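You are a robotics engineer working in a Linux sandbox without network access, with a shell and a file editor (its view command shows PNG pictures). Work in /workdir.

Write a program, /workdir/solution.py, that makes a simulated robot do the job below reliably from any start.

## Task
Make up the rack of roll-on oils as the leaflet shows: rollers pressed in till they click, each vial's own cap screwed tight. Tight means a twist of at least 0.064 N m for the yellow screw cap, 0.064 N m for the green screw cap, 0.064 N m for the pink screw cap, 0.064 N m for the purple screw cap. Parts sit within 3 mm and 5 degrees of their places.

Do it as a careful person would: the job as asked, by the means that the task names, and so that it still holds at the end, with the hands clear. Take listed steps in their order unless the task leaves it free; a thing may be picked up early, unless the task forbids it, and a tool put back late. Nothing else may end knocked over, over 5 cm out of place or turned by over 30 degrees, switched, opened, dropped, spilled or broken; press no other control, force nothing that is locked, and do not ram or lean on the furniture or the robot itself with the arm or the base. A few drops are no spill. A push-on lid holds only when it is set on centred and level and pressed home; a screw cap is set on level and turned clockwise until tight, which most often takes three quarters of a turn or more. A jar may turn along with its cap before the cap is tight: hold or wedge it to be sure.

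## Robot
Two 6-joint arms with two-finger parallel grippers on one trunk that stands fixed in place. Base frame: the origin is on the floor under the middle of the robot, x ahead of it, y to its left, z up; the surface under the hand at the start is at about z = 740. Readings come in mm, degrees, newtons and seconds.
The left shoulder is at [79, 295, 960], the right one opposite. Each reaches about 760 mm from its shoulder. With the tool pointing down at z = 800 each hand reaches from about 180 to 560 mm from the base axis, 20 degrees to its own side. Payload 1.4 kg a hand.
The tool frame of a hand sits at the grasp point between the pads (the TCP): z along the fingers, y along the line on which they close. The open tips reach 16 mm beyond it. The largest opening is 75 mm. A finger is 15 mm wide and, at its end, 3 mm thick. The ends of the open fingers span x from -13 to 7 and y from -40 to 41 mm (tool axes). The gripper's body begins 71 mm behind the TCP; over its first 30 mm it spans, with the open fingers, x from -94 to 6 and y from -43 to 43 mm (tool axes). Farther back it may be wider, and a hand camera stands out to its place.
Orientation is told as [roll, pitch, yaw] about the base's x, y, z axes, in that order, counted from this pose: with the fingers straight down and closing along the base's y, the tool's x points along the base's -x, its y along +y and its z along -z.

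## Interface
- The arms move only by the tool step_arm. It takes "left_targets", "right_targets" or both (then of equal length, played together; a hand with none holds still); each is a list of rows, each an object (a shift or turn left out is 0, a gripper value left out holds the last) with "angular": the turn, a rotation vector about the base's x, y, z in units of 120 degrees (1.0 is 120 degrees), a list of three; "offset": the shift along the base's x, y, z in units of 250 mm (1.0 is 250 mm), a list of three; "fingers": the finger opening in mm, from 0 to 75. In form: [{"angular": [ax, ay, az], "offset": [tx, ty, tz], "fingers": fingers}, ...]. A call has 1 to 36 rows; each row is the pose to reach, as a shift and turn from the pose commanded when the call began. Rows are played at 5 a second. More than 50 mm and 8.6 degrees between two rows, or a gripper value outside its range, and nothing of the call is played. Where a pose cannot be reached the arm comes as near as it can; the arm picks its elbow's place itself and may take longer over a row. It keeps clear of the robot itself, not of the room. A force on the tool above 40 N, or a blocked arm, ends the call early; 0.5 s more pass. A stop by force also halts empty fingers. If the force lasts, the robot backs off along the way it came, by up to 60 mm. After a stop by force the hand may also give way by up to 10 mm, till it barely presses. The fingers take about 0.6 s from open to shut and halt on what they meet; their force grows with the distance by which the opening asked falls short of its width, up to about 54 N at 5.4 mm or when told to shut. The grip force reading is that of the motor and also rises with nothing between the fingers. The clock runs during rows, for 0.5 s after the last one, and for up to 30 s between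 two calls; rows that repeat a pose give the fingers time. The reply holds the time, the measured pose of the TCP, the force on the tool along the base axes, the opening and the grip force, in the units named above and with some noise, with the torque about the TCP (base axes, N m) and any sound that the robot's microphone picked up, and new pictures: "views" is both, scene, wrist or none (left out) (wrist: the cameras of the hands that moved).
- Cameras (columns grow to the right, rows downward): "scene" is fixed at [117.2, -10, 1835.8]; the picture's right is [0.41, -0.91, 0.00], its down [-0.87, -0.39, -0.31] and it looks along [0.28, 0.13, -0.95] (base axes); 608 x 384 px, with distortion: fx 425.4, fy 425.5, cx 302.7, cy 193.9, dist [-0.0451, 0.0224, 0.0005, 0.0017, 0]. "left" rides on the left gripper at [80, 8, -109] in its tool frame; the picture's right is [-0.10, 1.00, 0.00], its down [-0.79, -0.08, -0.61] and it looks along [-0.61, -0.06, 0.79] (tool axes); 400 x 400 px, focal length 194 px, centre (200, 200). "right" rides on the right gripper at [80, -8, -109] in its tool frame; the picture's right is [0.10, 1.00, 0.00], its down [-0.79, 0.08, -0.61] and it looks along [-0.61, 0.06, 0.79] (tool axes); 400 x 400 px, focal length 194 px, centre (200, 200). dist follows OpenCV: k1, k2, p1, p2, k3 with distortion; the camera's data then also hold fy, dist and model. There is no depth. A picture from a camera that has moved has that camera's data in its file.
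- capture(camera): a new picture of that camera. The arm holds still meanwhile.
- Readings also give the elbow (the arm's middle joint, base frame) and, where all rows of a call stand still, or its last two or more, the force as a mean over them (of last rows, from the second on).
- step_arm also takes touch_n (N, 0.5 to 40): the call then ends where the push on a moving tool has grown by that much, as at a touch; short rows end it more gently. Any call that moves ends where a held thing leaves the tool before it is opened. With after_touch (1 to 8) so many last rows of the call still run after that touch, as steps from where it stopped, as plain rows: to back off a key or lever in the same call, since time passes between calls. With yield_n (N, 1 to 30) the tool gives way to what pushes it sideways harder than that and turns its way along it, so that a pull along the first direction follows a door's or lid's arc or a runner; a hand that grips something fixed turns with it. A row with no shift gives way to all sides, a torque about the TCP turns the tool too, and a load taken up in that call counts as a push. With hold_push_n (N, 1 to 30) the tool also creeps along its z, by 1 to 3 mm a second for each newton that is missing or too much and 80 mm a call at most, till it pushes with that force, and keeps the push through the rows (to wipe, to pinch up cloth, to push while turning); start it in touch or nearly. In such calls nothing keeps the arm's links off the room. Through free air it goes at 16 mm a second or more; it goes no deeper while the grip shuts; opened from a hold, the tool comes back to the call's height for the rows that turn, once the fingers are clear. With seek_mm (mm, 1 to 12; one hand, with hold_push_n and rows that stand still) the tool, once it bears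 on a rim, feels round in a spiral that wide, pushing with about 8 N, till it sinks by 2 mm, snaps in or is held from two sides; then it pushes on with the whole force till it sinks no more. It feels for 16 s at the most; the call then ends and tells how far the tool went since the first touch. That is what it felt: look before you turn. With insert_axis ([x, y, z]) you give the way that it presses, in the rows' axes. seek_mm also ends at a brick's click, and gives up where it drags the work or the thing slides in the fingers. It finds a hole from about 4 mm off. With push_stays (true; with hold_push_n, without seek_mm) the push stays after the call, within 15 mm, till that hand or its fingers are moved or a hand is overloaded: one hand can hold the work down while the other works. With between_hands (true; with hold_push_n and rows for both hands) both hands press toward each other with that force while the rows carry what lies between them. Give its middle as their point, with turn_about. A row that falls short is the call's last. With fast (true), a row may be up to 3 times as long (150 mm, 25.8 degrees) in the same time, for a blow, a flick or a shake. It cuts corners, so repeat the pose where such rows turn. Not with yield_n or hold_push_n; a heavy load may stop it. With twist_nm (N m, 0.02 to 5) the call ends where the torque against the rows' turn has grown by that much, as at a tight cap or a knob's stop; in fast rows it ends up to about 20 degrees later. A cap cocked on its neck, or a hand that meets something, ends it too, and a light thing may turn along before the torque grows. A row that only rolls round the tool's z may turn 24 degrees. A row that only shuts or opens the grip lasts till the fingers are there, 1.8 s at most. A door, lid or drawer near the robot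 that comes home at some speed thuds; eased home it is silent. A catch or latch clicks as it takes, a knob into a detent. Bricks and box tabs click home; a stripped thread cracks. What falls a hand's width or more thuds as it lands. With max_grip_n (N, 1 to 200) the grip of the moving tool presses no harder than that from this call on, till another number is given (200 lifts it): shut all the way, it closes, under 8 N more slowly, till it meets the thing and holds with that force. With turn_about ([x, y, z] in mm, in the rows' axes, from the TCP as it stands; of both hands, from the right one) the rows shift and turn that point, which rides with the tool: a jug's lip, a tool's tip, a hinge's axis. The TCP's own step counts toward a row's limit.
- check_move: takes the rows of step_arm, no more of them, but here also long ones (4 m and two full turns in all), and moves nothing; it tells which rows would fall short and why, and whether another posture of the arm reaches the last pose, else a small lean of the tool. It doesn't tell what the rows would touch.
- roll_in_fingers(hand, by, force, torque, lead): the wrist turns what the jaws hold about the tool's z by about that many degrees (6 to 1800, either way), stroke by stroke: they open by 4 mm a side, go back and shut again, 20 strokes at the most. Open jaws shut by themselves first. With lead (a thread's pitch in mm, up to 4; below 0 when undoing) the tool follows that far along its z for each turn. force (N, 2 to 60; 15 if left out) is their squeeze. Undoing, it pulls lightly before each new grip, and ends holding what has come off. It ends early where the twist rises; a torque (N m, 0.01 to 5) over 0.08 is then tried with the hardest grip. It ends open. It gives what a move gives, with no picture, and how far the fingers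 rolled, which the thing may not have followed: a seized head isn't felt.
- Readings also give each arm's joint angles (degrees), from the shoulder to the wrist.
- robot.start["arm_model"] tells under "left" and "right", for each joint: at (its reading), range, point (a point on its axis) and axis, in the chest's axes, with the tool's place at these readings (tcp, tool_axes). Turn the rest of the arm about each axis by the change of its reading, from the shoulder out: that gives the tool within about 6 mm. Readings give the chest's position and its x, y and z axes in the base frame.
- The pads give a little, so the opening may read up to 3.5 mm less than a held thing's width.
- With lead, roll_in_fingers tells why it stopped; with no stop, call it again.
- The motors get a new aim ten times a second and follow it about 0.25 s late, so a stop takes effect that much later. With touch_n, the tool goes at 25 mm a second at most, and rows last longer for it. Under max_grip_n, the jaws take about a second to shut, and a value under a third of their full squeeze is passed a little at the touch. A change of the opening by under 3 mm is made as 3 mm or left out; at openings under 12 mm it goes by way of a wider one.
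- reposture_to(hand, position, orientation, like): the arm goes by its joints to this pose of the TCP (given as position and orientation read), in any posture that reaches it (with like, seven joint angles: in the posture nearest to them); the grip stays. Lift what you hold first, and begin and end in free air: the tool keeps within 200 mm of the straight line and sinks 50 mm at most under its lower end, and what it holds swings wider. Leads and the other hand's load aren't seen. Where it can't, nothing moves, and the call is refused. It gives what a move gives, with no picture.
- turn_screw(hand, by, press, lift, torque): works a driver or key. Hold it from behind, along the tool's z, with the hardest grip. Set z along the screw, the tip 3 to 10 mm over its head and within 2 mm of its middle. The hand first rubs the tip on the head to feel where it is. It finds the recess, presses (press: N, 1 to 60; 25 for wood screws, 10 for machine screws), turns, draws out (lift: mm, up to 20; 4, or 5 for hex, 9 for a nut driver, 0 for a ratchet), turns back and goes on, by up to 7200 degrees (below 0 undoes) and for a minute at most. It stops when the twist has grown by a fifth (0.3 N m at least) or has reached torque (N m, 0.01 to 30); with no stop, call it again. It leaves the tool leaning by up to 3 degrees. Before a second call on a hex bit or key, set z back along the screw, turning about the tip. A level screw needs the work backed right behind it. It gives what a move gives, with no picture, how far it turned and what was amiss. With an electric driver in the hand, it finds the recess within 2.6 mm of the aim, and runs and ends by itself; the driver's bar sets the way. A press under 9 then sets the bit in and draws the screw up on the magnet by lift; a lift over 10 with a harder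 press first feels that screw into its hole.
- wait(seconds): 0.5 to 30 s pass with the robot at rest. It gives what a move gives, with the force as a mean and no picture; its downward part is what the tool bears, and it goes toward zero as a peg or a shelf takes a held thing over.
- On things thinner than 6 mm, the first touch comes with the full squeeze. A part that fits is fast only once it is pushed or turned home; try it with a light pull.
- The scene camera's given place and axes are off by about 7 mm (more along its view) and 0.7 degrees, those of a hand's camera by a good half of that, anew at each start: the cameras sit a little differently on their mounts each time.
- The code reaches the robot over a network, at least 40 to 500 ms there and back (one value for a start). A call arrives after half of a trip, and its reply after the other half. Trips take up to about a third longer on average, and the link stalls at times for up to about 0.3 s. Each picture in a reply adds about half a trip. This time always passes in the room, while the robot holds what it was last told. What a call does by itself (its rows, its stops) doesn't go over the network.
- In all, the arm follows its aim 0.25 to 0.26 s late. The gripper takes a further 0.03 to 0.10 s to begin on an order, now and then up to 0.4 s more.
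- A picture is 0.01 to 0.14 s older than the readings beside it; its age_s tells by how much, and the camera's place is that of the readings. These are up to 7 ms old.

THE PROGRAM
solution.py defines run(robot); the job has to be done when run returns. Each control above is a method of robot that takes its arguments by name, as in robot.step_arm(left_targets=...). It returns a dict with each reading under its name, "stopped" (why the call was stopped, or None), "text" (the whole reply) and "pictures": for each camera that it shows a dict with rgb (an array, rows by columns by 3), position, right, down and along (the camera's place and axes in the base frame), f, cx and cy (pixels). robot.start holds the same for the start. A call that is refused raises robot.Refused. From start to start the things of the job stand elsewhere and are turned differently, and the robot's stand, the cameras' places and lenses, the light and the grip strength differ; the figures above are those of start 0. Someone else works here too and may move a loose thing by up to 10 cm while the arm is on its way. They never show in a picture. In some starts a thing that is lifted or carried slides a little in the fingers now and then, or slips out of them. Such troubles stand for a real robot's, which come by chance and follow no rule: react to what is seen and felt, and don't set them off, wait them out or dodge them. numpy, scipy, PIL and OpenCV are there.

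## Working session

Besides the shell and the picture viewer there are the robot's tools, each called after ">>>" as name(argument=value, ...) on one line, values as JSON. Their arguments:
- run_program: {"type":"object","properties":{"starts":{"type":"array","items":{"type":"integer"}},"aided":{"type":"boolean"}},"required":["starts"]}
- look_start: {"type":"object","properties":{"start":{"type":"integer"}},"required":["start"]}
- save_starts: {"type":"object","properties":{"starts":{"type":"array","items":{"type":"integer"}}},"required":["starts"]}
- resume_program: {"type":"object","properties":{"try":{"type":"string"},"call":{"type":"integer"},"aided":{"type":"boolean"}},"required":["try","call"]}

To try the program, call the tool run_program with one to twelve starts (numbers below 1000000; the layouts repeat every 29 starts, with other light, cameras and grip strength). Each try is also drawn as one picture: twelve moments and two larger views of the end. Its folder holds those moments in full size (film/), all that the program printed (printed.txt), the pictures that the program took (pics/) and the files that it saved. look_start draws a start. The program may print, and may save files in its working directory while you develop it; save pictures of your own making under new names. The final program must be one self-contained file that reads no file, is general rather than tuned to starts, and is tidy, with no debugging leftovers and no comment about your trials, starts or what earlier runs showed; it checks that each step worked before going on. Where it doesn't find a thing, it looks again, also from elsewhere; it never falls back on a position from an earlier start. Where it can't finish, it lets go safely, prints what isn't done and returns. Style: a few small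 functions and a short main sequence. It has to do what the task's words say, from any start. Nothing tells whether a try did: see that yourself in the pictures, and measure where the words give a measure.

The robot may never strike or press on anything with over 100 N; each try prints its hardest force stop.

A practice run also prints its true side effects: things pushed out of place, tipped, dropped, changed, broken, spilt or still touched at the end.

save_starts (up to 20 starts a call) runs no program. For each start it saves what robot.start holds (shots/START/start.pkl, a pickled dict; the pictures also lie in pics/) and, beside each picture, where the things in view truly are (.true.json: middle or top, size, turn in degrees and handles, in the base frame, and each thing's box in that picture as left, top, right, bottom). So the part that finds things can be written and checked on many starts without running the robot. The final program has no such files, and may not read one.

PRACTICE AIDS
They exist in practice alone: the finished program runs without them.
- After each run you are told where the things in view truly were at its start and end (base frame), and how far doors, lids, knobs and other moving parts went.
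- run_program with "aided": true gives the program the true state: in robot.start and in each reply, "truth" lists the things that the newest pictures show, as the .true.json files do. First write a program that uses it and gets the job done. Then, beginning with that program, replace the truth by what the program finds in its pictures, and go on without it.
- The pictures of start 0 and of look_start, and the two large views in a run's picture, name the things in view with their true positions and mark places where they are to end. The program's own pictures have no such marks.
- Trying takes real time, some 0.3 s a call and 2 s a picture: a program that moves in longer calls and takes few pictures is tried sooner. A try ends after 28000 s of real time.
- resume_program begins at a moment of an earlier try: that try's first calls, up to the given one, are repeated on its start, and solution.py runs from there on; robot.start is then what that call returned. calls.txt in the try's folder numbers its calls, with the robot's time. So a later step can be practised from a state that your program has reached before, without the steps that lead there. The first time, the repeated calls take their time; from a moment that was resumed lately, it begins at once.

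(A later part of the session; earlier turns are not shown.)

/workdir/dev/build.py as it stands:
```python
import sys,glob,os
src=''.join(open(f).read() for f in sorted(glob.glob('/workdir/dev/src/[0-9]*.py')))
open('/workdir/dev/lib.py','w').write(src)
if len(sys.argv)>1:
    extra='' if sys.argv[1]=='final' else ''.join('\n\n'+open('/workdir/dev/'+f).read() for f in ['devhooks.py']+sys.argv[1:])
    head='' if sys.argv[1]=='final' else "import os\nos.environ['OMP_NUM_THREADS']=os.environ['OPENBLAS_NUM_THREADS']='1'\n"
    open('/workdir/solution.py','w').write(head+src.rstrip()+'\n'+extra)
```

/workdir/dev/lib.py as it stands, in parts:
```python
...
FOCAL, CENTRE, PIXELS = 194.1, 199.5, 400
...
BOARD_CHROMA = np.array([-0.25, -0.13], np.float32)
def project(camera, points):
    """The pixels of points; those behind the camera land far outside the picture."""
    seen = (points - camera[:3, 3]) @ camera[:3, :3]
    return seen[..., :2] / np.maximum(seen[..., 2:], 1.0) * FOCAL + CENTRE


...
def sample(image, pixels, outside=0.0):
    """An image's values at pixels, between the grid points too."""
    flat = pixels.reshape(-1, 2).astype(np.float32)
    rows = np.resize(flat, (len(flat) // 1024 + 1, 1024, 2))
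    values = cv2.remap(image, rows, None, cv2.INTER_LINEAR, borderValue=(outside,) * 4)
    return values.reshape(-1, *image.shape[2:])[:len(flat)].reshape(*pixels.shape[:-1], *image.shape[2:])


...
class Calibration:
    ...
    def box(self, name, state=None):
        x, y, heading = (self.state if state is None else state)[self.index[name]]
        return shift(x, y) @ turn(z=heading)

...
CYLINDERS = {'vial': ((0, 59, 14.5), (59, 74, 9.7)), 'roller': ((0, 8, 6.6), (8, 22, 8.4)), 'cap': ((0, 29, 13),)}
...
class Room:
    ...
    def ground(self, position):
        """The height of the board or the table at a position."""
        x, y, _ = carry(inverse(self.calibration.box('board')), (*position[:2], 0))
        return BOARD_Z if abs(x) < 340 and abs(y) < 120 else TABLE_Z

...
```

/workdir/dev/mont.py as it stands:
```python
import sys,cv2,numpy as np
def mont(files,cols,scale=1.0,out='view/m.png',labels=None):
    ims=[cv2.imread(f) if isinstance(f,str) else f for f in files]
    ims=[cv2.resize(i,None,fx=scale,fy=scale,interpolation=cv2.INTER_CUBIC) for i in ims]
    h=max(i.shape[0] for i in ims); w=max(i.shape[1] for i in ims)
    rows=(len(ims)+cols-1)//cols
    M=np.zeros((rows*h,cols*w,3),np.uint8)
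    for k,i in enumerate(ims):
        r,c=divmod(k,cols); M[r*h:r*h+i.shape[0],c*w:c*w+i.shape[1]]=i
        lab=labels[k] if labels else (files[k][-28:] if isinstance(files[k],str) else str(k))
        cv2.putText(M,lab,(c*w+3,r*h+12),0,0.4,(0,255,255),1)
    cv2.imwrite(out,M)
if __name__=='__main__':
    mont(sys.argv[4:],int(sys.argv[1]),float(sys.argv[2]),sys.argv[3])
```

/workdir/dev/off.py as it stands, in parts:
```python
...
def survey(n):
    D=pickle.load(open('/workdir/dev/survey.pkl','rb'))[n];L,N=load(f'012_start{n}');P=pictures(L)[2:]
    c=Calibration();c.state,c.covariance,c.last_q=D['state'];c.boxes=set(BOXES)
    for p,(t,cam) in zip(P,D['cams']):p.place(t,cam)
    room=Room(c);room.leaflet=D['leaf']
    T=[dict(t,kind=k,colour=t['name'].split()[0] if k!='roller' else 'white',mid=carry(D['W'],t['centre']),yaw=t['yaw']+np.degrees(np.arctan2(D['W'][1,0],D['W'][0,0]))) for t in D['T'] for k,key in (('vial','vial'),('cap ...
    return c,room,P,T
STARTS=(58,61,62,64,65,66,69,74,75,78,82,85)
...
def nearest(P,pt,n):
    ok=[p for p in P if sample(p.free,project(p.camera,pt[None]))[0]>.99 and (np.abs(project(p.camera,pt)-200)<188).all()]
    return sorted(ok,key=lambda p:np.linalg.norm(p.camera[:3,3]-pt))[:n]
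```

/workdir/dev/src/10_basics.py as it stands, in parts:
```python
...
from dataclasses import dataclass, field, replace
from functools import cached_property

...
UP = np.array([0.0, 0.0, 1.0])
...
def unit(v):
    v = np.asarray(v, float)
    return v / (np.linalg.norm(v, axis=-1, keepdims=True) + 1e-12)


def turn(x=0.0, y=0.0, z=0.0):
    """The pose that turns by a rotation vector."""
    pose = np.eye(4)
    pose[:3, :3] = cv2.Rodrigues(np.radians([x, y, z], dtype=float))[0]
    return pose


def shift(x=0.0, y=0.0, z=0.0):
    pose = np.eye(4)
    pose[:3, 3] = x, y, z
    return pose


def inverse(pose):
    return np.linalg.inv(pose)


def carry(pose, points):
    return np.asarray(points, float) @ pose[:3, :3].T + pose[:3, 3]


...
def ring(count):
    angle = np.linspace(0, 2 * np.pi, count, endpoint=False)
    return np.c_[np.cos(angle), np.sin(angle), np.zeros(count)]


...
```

View /workdir/view/m.png

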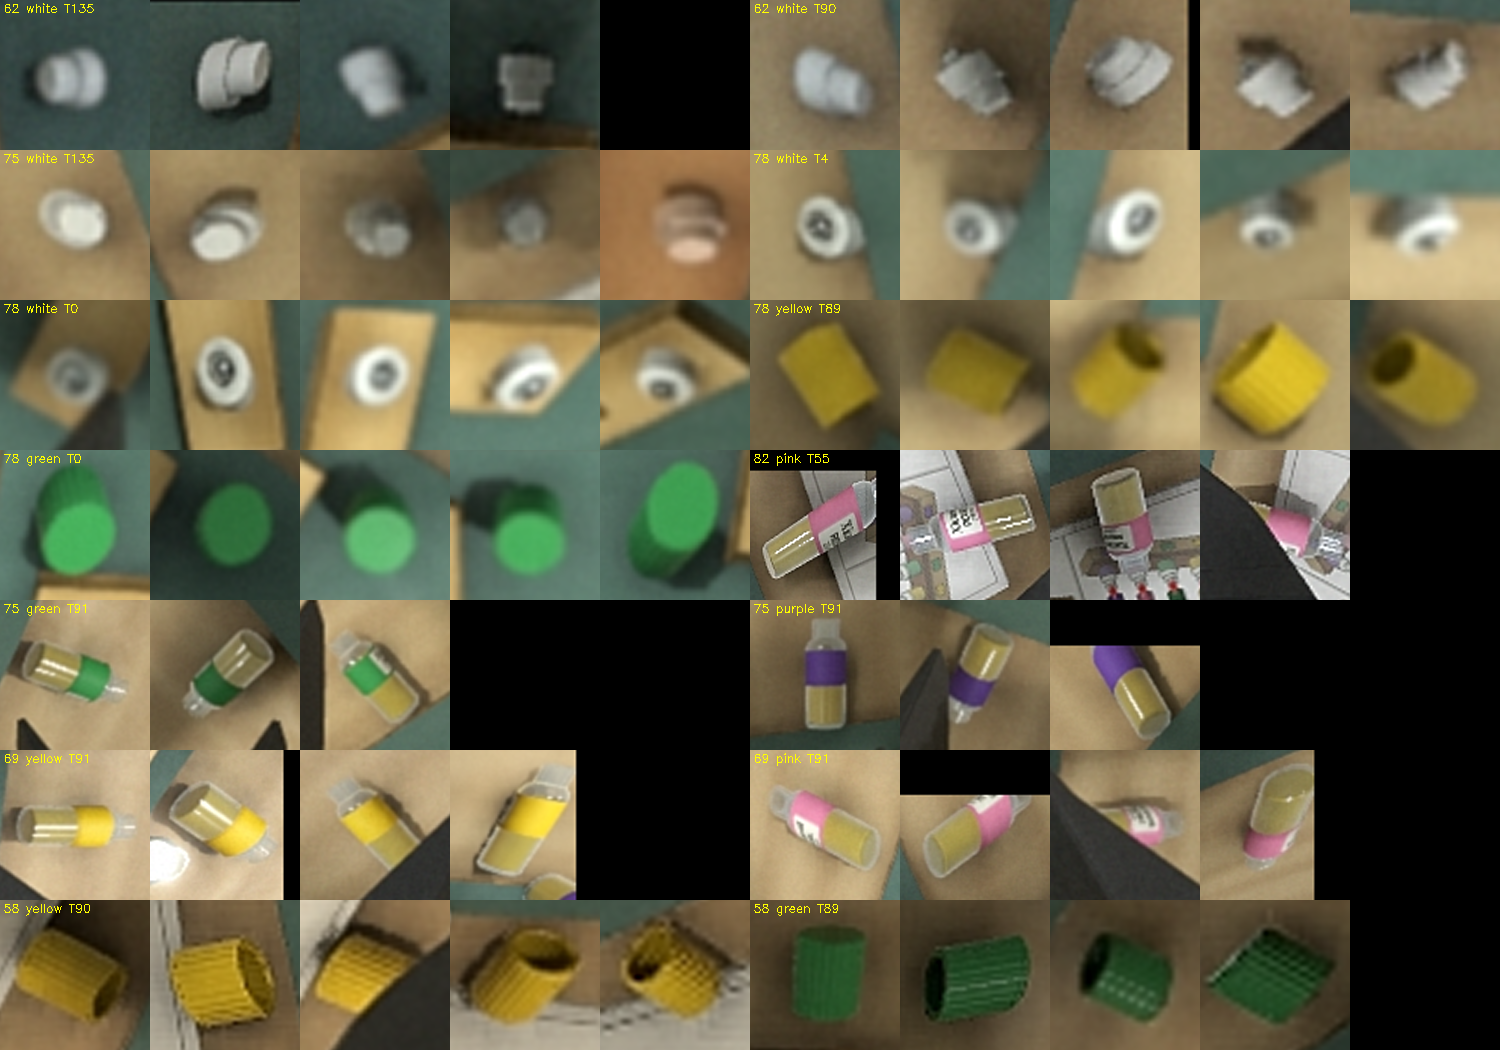

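```bash
cd /workdir/dev; cat > src/65_parts.py <<'E'
# ---------------------------------------------------------------- finding the round parts

# Each kind's surface as turned stretches: their look, then radius and height at the start and at the end.
SURFACES = {'vial': (('oil', 0, 2, 12.5, 2), ('oil', 12.5, 2, 12.5, 30.5), ('band', 14.6, 30.5, 14.6, 52.5), ('oil', 12.5, 51, 0, 51)),
            'cap': (('hollow', 0, 0, 10.5, 0), ('colour', 10.5, 0, 12.9, 0), ('colour', 12.9, 0, 12.9, 29), ('lid', 12.9, 29, 0, 29)),
            'roller': (('white', 0, 0, 6.4, 0), ('white', 6.6, 0, 6.6, 8), ('white', 6.6, 8, 8.4, 8), ('white', 8.4, 8, 8.4, 16.5),
                       ('white', 8.4, 16.5, 5.5, 18.5), ('ball', 4.6, 18.5, 3.3, 20.7), ('ball', 3.3, 20.7, 0, 22))}
WIDEST = {'vial': (14.6, 30.5, 52.5), 'cap': (12.9, 0, 29), 'roller': (8.4, 8, 16.5)}

# The tilts at which each kind comes to rest, with the height of its middle above the ground.
RESTS = {'vial': ((0, 37), (90, 14.5)), 'cap': ((0, 14.5), (90, 13), (180, 14.5)), 'roller': ((0, 11), (90, 8.4), (135, 9.2))}


@cache
def surface(kind, pitch):
    """Points on a kind's surface, their outward normals with the length of their area, and their looks."""
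    points, normals, looks = [], [], []
    for look, *ends in SURFACES[kind]:
        start, end = np.reshape(ends, (2, 2))
        count = int(np.linalg.norm(end - start) / pitch) + 1
        outward, up = (end - start)[::-1] * (1, -1) / count
        for k in range(count):
            radius, z = start + (end - start) * (k + 0.5) / count
            around = carry(turn(z=137.5 * k), ring(int(2 * np.pi * radius / pitch) + 4))
            points.append(around * radius + UP * z)
            normals.append((around * outward + UP * up) * 2 * np.pi * radius / len(around))
            looks += [look] * len(around)
    return np.concatenate(points).astype(np.float32), np.concatenate(normals).astype(np.float32), np.array(looks)


def agreement(part, poses, pictures, pitch):
    """For each pose: by how many pixels the pictures speak for a part there, and how many it would cover."""
    points, normals, looks = surface(part.kind, pitch)
    radius, foot, top = WIDEST[part.kind]
    rise = np.clip(points[:, 2], foot, top) - points[:, 2]
    votes, area = np.zeros((2, len(poses)))
    for picture in pictures:
        views = (inverse(poses) @ picture.camera).astype(np.float32)
        rays = views[:, None, :3, 3] - points
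        seen = -rays @ views[:, :3, :3]
        depth = np.maximum(seen[..., 2], 20)
        pixels = seen[..., :2] * (FOCAL / depth[..., None]) + CENTRE
        share = rise / (rays[..., 2] + 1e-6)
        hidden = (share > 0) & (np.hypot(*(points[:, :2] + share[..., None] * rays[..., :2]).T).T < radius)
        weight = np.maximum((rays * normals).sum(2), 0) * FOCAL ** 2 / depth ** 3 * ~hidden * sample(picture.free, pixels)
        area += weight.sum(1)
        for look in set(looks):
            own = looks == look
            votes += (weight[:, own] * sample(picture.evidence(look, part.colour), pixels[:, own])).sum(1)
    return votes, area
E
sed -i 's/from functools import cached_property/from functools import cache, cached_property/' src/10_basics.py
cat > t24.py <<'E'
from off import *
import matplotlib
E
python3 -c "import matplotlib" 2>&1 | tail -1
cat > t24.py <<'E'
from off import *
S={}
def rest(kind,mid,tilt,heading): return shift(*mid)@turn(z=heading)@turn(y=tilt)@shift(z=-CYLINDERS[kind][-1][1]/2)
for n in STARTS:
    c,room,P,T=survey(n)
    for t in T:
        if t['tilt']>3: continue
        pose=rest(t['kind'],t['mid'],0,0);pts,nr,lk=surface(t['kind'],1.5);radius,foot,top=WIDEST[t['kind']]
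        for p in nearest(P,t['mid'],3):
            e=(inverse(pose)@p.camera)[:3,3];rays=e-pts;rise=np.clip(pts[:,2],foot,top)-pts[:,2];sh=rise/rays[:,2]
            hid=(sh>0)&(np.hypot(*(pts[:,:2]+sh[:,None]*rays[:,:2]).T)<radius+2)
            ok=((unit(rays)*unit(nr)).sum(1)>.55)&~hid;uv=project(p.camera,carry(pose,pts));ok&=sample(p.free,uv)>.99
            for l in set(lk):
                m=ok&(lk==l)
                if t['kind']=='vial' and l=='oil':
                    for nm,mm in (('oilside',m&(pts[:,2]<28)&(pts[:,2]>5)),('oiltop',m&(pts[:,2]>40))): S.setdefault(nm,[]).append(np.c_[sample(p.red,uv),sample(p.blue,uv),sample(p.light,uv)][mm])
                else: S.setdefault(l+' '+t['colour'],[]).append(np.c_[sample(p.red,uv),sample(p.blue,uv),sample(p.light,uv)][m])
    for p in P:
        for nm,z,f in (('board',749,lambda x,y:(abs(x)<330)&(abs(y)<110)),('wood',740,lambda x,y:(abs(x)<420)&(y<-130)&(y>-220))):
            g=np.random.rand(300,2)*(900,500)-(450,250);g=g[f(*g.T)];uv=project(p.camera,carry(c.box('board'),np.c_[g,np.full(len(g),z)]));ok=sample(p.free,uv)>.99
            S.setdefault(nm,[]).append(np.c_[sample(p.red,uv),sample(p.blue,uv),sample(p.light,uv)][ok])
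ims=[];lab=[]
for k in sorted(S):
    X=np.concatenate(S[k]);print(k,len(X),*np.percentile(X,(10,50,90),axis=0).T.round(2))
    H=np.histogram2d(X[:,1],X[:,0],(280,200),((-2.4,1.1),(-1.4,1.1)))[0];H=np.sqrt(H/np.percentile(H[H>0],98)).clip(0,1)*255
    im=cv2.cvtColor(H.astype('u1'),cv2.COLOR_GRAY2BGR);im[192,:,2]=120;im[:,112,2]=120;im[152:193:40,:,1]=70;im[112,:,1]=70;im[:,72::80,1]=70;im[:,-1]=255;ims.append(im);lab.append(k)
mont(ims,7,1,'../view/m.png',lab)
E
python3 build.py; python3 t24.py
```

```text
ModuleNotFoundError: No module named 'matplotlib'
ball white 4387 [-0.05 -0.03  0.01] [-0.13 -0.08 -0.06] [4.49 4.76 5.03]
band green 92 [-0.03 -0.02 -0.01] [-0.35 -0.2  -0.17] [4.61 4.77 4.86]
band pink 1280 [0.01 0.41 0.51] [-0.17  0.02  0.15] [4.5  4.68 4.87]
band purple 355 [-0.01  0.27  0.34] [-0.12  0.35  0.61] [3.64 3.98 5.02]
band yellow 96 [-0.    0.02  0.07] [-0.43 -0.27 -0.21] [4.34 4.49 4.61]
board 6665 [-0.27 -0.24  0.21] [-0.44 -0.14 -0.11] [3.9  4.39 4.73]
colour green 1159 [-0.9  -0.81 -0.62] [-0.77 -0.66 -0.54] [3.49 3.8  4.09]
colour pink 978 [0.45 0.52 0.68] [0.   0.1  0.14] [3.98 4.26 4.77]
colour purple 425 [0.29 0.37 0.42] [0.11 0.5  0.56] [3.4  3.77 4.23]
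colour yellow 1107 [0.11 0.15 0.2 ] [-1.61 -1.43 -1.  ] [3.99 4.21 4.53]Traceback (most recent call last):
  File "/workdir/dev/t24.py", line 24, in <module>
    X=np.concatenate(S[k]);print(k,len(X),*np.percentile(X,(10,50,90),axis=0).T.round(2))
                                           ~~~~~~~~~~~~~^^^^^^^^^^^^^^^^^^^^^
    return _quantile_unchecked(
        a, q, axis, out, overwrite_input, method, keepdims, weights)
    return _ureduce(a,
                    func=_quantile_ureduce_func,
    ...<5 lines>...
                    overwrite_input=overwrite_input,
                    method=method)
    r = func(a, **kwargs)
    result = _quantile(arr,
                       quantiles=q,
    ...<2 lines>...
                       out=out,
                       weights=wgt)
    slices_having_nans = np.isnan(arr[-1, ...])
                                  ~~~^^^^^^^^^
IndexError: index -1 is out of bounds for axis 0 with size 0
```

View /workdir/view/m.png

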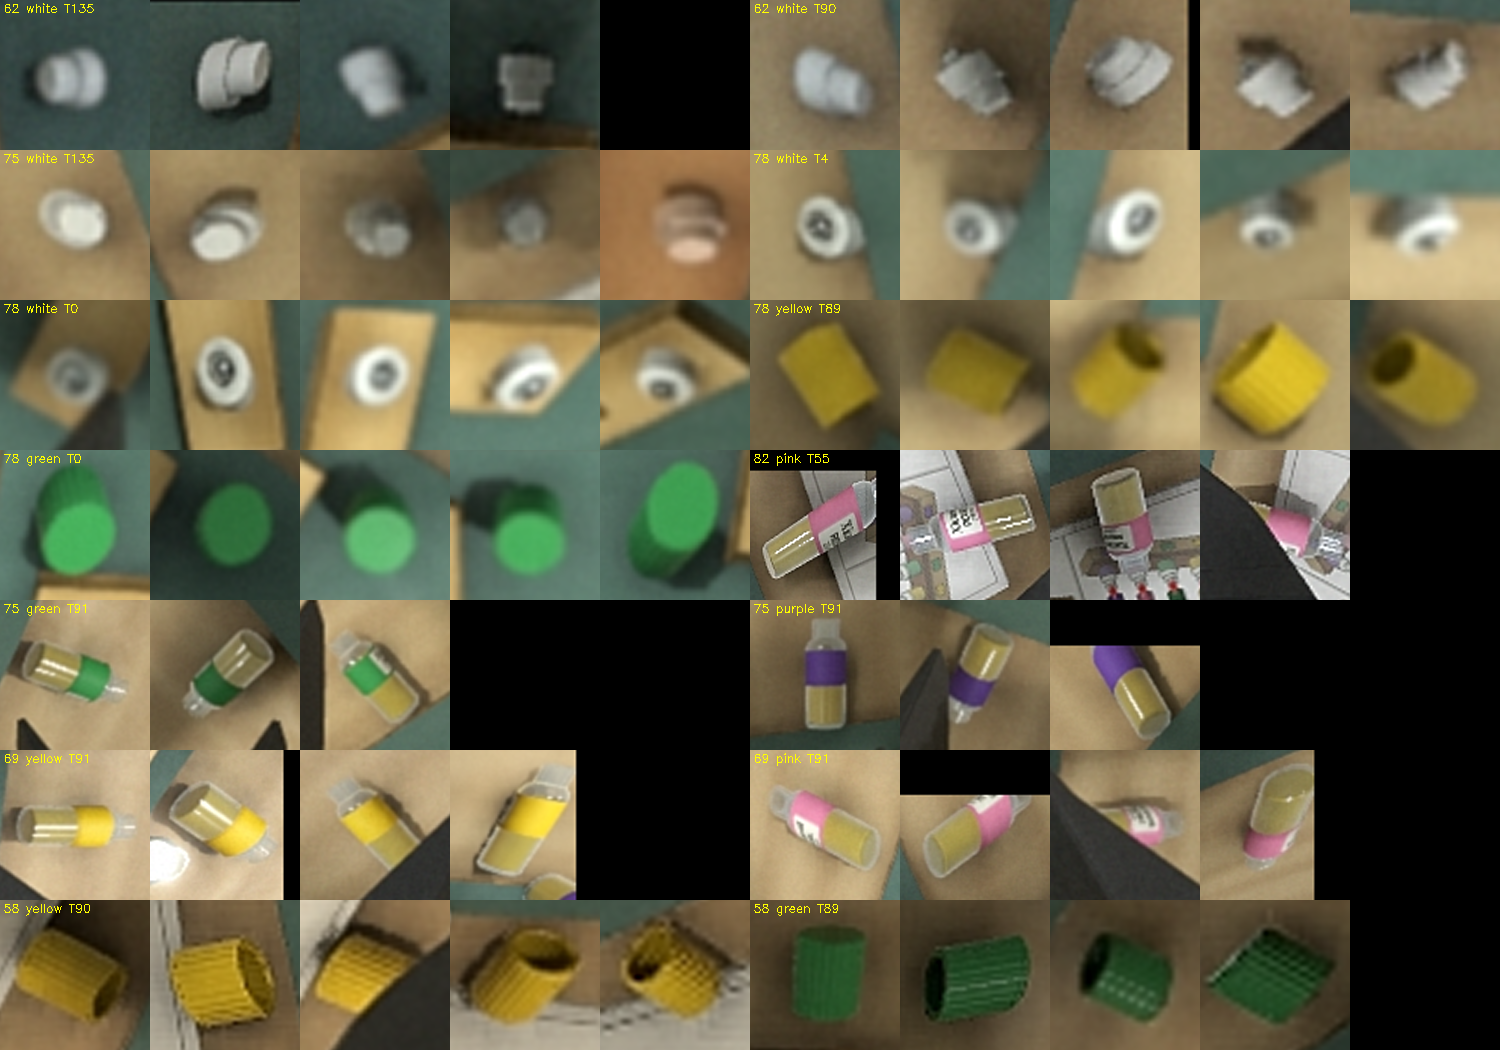

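```bash
cd /workdir/dev; sed -i 's/X=np.concatenate(S\[k\]);print/X=np.concatenate(S[k])\n    if not len(X):continue\n    print/; s/>.55)&~hid/>.35)\&~hid/; s/nearest(P,t\[.mid.\],3)/nearest(P,t["mid"],5)/' t24.py; python3 t24.py | tail -9
```

```text
colour yellow 6034 [0.05 0.15 0.31] [-1.57 -1.35 -0.72] [3.81 4.14 4.49]
lid green 12296 [-0.85 -0.72 -0.53] [-0.66 -0.59 -0.46] [4.12 4.44 4.64]
lid pink 13104 [0.38 0.48 0.53] [0.04 0.13 0.16] [4.66 4.97 5.12]
lid purple 13647 [0.16 0.28 0.34] [0.22 0.57 0.7 ] [4.12 4.48 4.91]
lid yellow 10804 [0.13 0.15 0.3 ] [-1.56 -1.33 -0.93] [4.3  4.68 4.91]
oilside 12770 [-0.03  0.03  0.1 ] [-0.53 -0.38 -0.26] [4.35 4.56 4.79]
oiltop 34437 [0.   0.04 0.08] [-0.6  -0.4  -0.23] [4.56 4.8  5.01]
white white 22651 [-0.09 -0.03  0.06] [-0.17 -0.09 -0.06] [4.35 4.89 5.27]
wood 2568 [0.09 0.12 0.15] [-0.35 -0.3  -0.25] [4.46 4.86 5.15]
```

View /workdir/view/m.png

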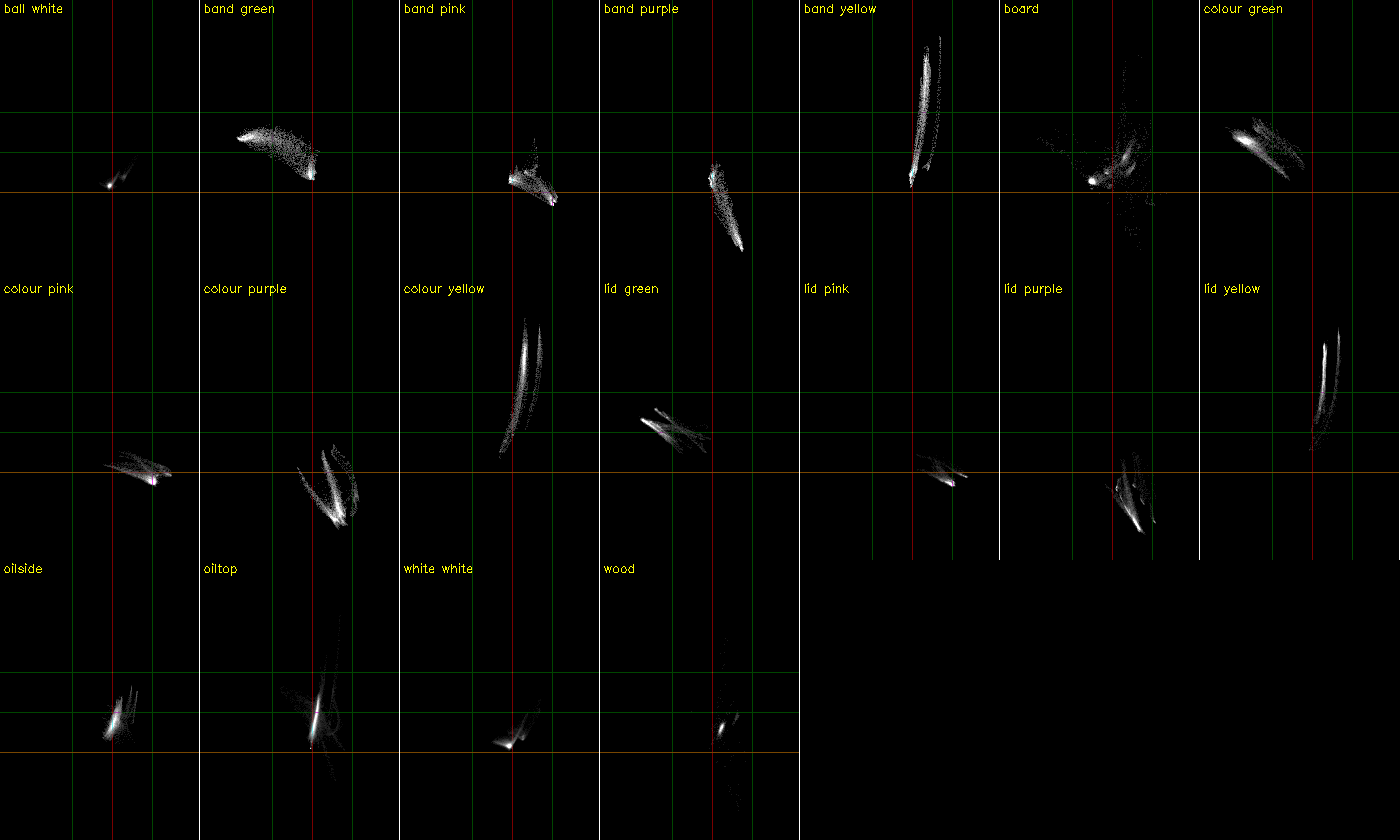

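```bash
cd /workdir/dev; cat > t25.py <<'E'
from off import *
for n in STARTS:
    c,room,P,T=survey(n);A=[];B=[]
    for p in P:
        g=np.random.rand(3000,2)*(660,220)-(330,110);uv=project(p.camera,carry(c.box('board'),np.c_[g,np.full(len(g),749)]));ok=sample(p.free,uv)>.99
        ch=np.c_[sample(p.red,uv),sample(p.blue,uv)][ok]+p.cast;A.append(np.median(ch,0)-BOARD_CHROMA);B.append(p.cast)
    A=np.array(A);B=np.array(B);e=np.abs(A-B).max(1)
    print(n,'L',np.median(A[:7],0),A[:7].std(0),'R',np.median(A[7:],0),A[7:].std(0),'bad',[(k,(B[k]-A[k]).round(2).tolist()) for k in np.flatnonzero(e>.05)][:3],(e>.05).sum())
E
python3 t25.py
```

```text
58 L [ 0.06 -0.04] [0.01 0.01] R [nan nan] [nan nan] bad [] 0
61 L [ 0.06 -0.01] [0.01 0.01] R [nan nan] [nan nan] bad [] 0
62 L [-0.01  0.06] [0.01 0.  ] R [nan nan] [nan nan] bad [] 0
64 L [0.02 0.01] [0. 0.] R [-0.03  0.06] [0.   0.01] bad [] 0
65 L [ 0.02 -0.02] [0.01 0.01] R [0.02 0.03] [0.01 0.01] bad [] 0
66 L [ 0.   -0.01] [0.01 0.01] R [ 0.03 -0.01] [0.01 0.01] bad [] 0
69 L [0.02 0.03] [0.01 0.01] R [0.01 0.04] [0.01 0.01] bad [] 0
74 L [ 0.03 -0.02] [0.01 0.01] R [-0.02  0.02] [0.01 0.01] bad [] 0
75 L [ 0.03 -0.01] [0.01 0.01] R [ 0.2  -0.12] [0.01 0.01] bad [(np.int64(7), [-0.1899999976158142, 0.11999999731779099]), (np.int64(8), [-0.20000000298023224, 0.11999999731779099]), (np.int64(9), [-0.20999999344348907, 0.14000000059604645])] 7
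78 L [ 0.   -0.02] [0.   0.01] R [-0.01  0.02] [0.   0.01] bad [] 0
82 L [0.   0.08] [0.01 0.01] R [-0.01  0.06] [0.01 0.01] bad [(np.int64(0), [0.009999999776482582, -0.09000000357627869]), (np.int64(1), [0.0, -0.07999999821186066])] 2
85 L [ 0.04 -0.03] [0.01 0.01] R [ 0.03 -0.02] [0.01 0.01] bad [] 0
numpy/_core/fromnumeric.py:3860: RuntimeWarning: Mean of empty slice.
  return _methods._mean(a, axis=axis, dtype=dtype,
numpy/_core/_methods.py:136: RuntimeWarning: invalid value encountered in divide
  ret = um.true_divide(
```

```bash
cd /workdir/dev; cat > t25.py <<'E'
from off import *
import warnings;warnings.simplefilter('ignore')
for n in STARTS:
    c,room,P,T=survey(n);A=[];B=[]
    for p in P:
        g=np.random.rand(3000,2)*(660,220)-(330,110);uv=project(p.camera,carry(c.box('board'),np.c_[g,np.full(len(g),749)]));ok=sample(p.free,uv)>.99
        ch=np.c_[sample(p.red,uv),sample(p.blue,uv)][ok]+p.cast;A.append(np.median(ch,0)-BOARD_CHROMA)
        m=p.rgb[310:395,160:240].mean((0,1));B.append(np.r_[np.log(m[::2]/m[1]),m[1]])
    A=np.array(A);B=np.array(B);D=B[:,:2]-A
    print(n,'L',np.nanmedian(D[:7],0),np.nanstd(D[:7],0),B[:7,2].mean().round(),'R',np.nanmedian(D[7:],0),np.nanstd(D[7:],0),B[7:,2].mean().round())
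E
python3 t25.py
```

```text
58 L [-0.03 -0.07] [0.01 0.02] 32.0 R [-0.05 -0.09] [0.01 0.04] 35.0
61 L [-0.03 -0.07] [0.01 0.02] 44.0 R [-0.04 -0.08] [0.01 0.02] 45.0
62 L [-0.04 -0.05] [0.01 0.01] 32.0 R [-0.06 -0.06] [0.01 0.03] 31.0
64 L [-0.04 -0.06] [0.   0.01] 32.0 R [-0.06 -0.06] [0.01 0.02] 29.0
65 L [-0.05 -0.07] [0.01 0.01] 33.0 R [-0.06 -0.08] [0.01 0.03] 35.0
66 L [-0.05 -0.08] [0.01 0.01] 29.0 R [-0.06 -0.08] [0.02 0.03] 33.0
69 L [-0.04 -0.05] [0.01 0.01] 45.0 R [-0.05 -0.06] [0.02 0.03] 43.0
74 L [-0.04 -0.07] [0.01 0.01] 41.0 R [-0.05 -0.08] [0.02 0.02] 40.0
75 L [-0.04 -0.07] [0.   0.01] 37.0 R [ 0.01 -0.12] [0.01 0.05] 30.0
78 L [-0.05 -0.06] [0.01 0.01] 37.0 R [-0.05 -0.06] [0.02 0.02] 43.0
82 L [-0.04 -0.05] [0.01 0.01] 44.0 R [-0.07 -0.06] [0.02 0.02] 41.0
85 L [-0.04 -0.07] [0.01 0.01] 36.0 R [-0.06 -0.09] [0.02 0.03] 33.0
```

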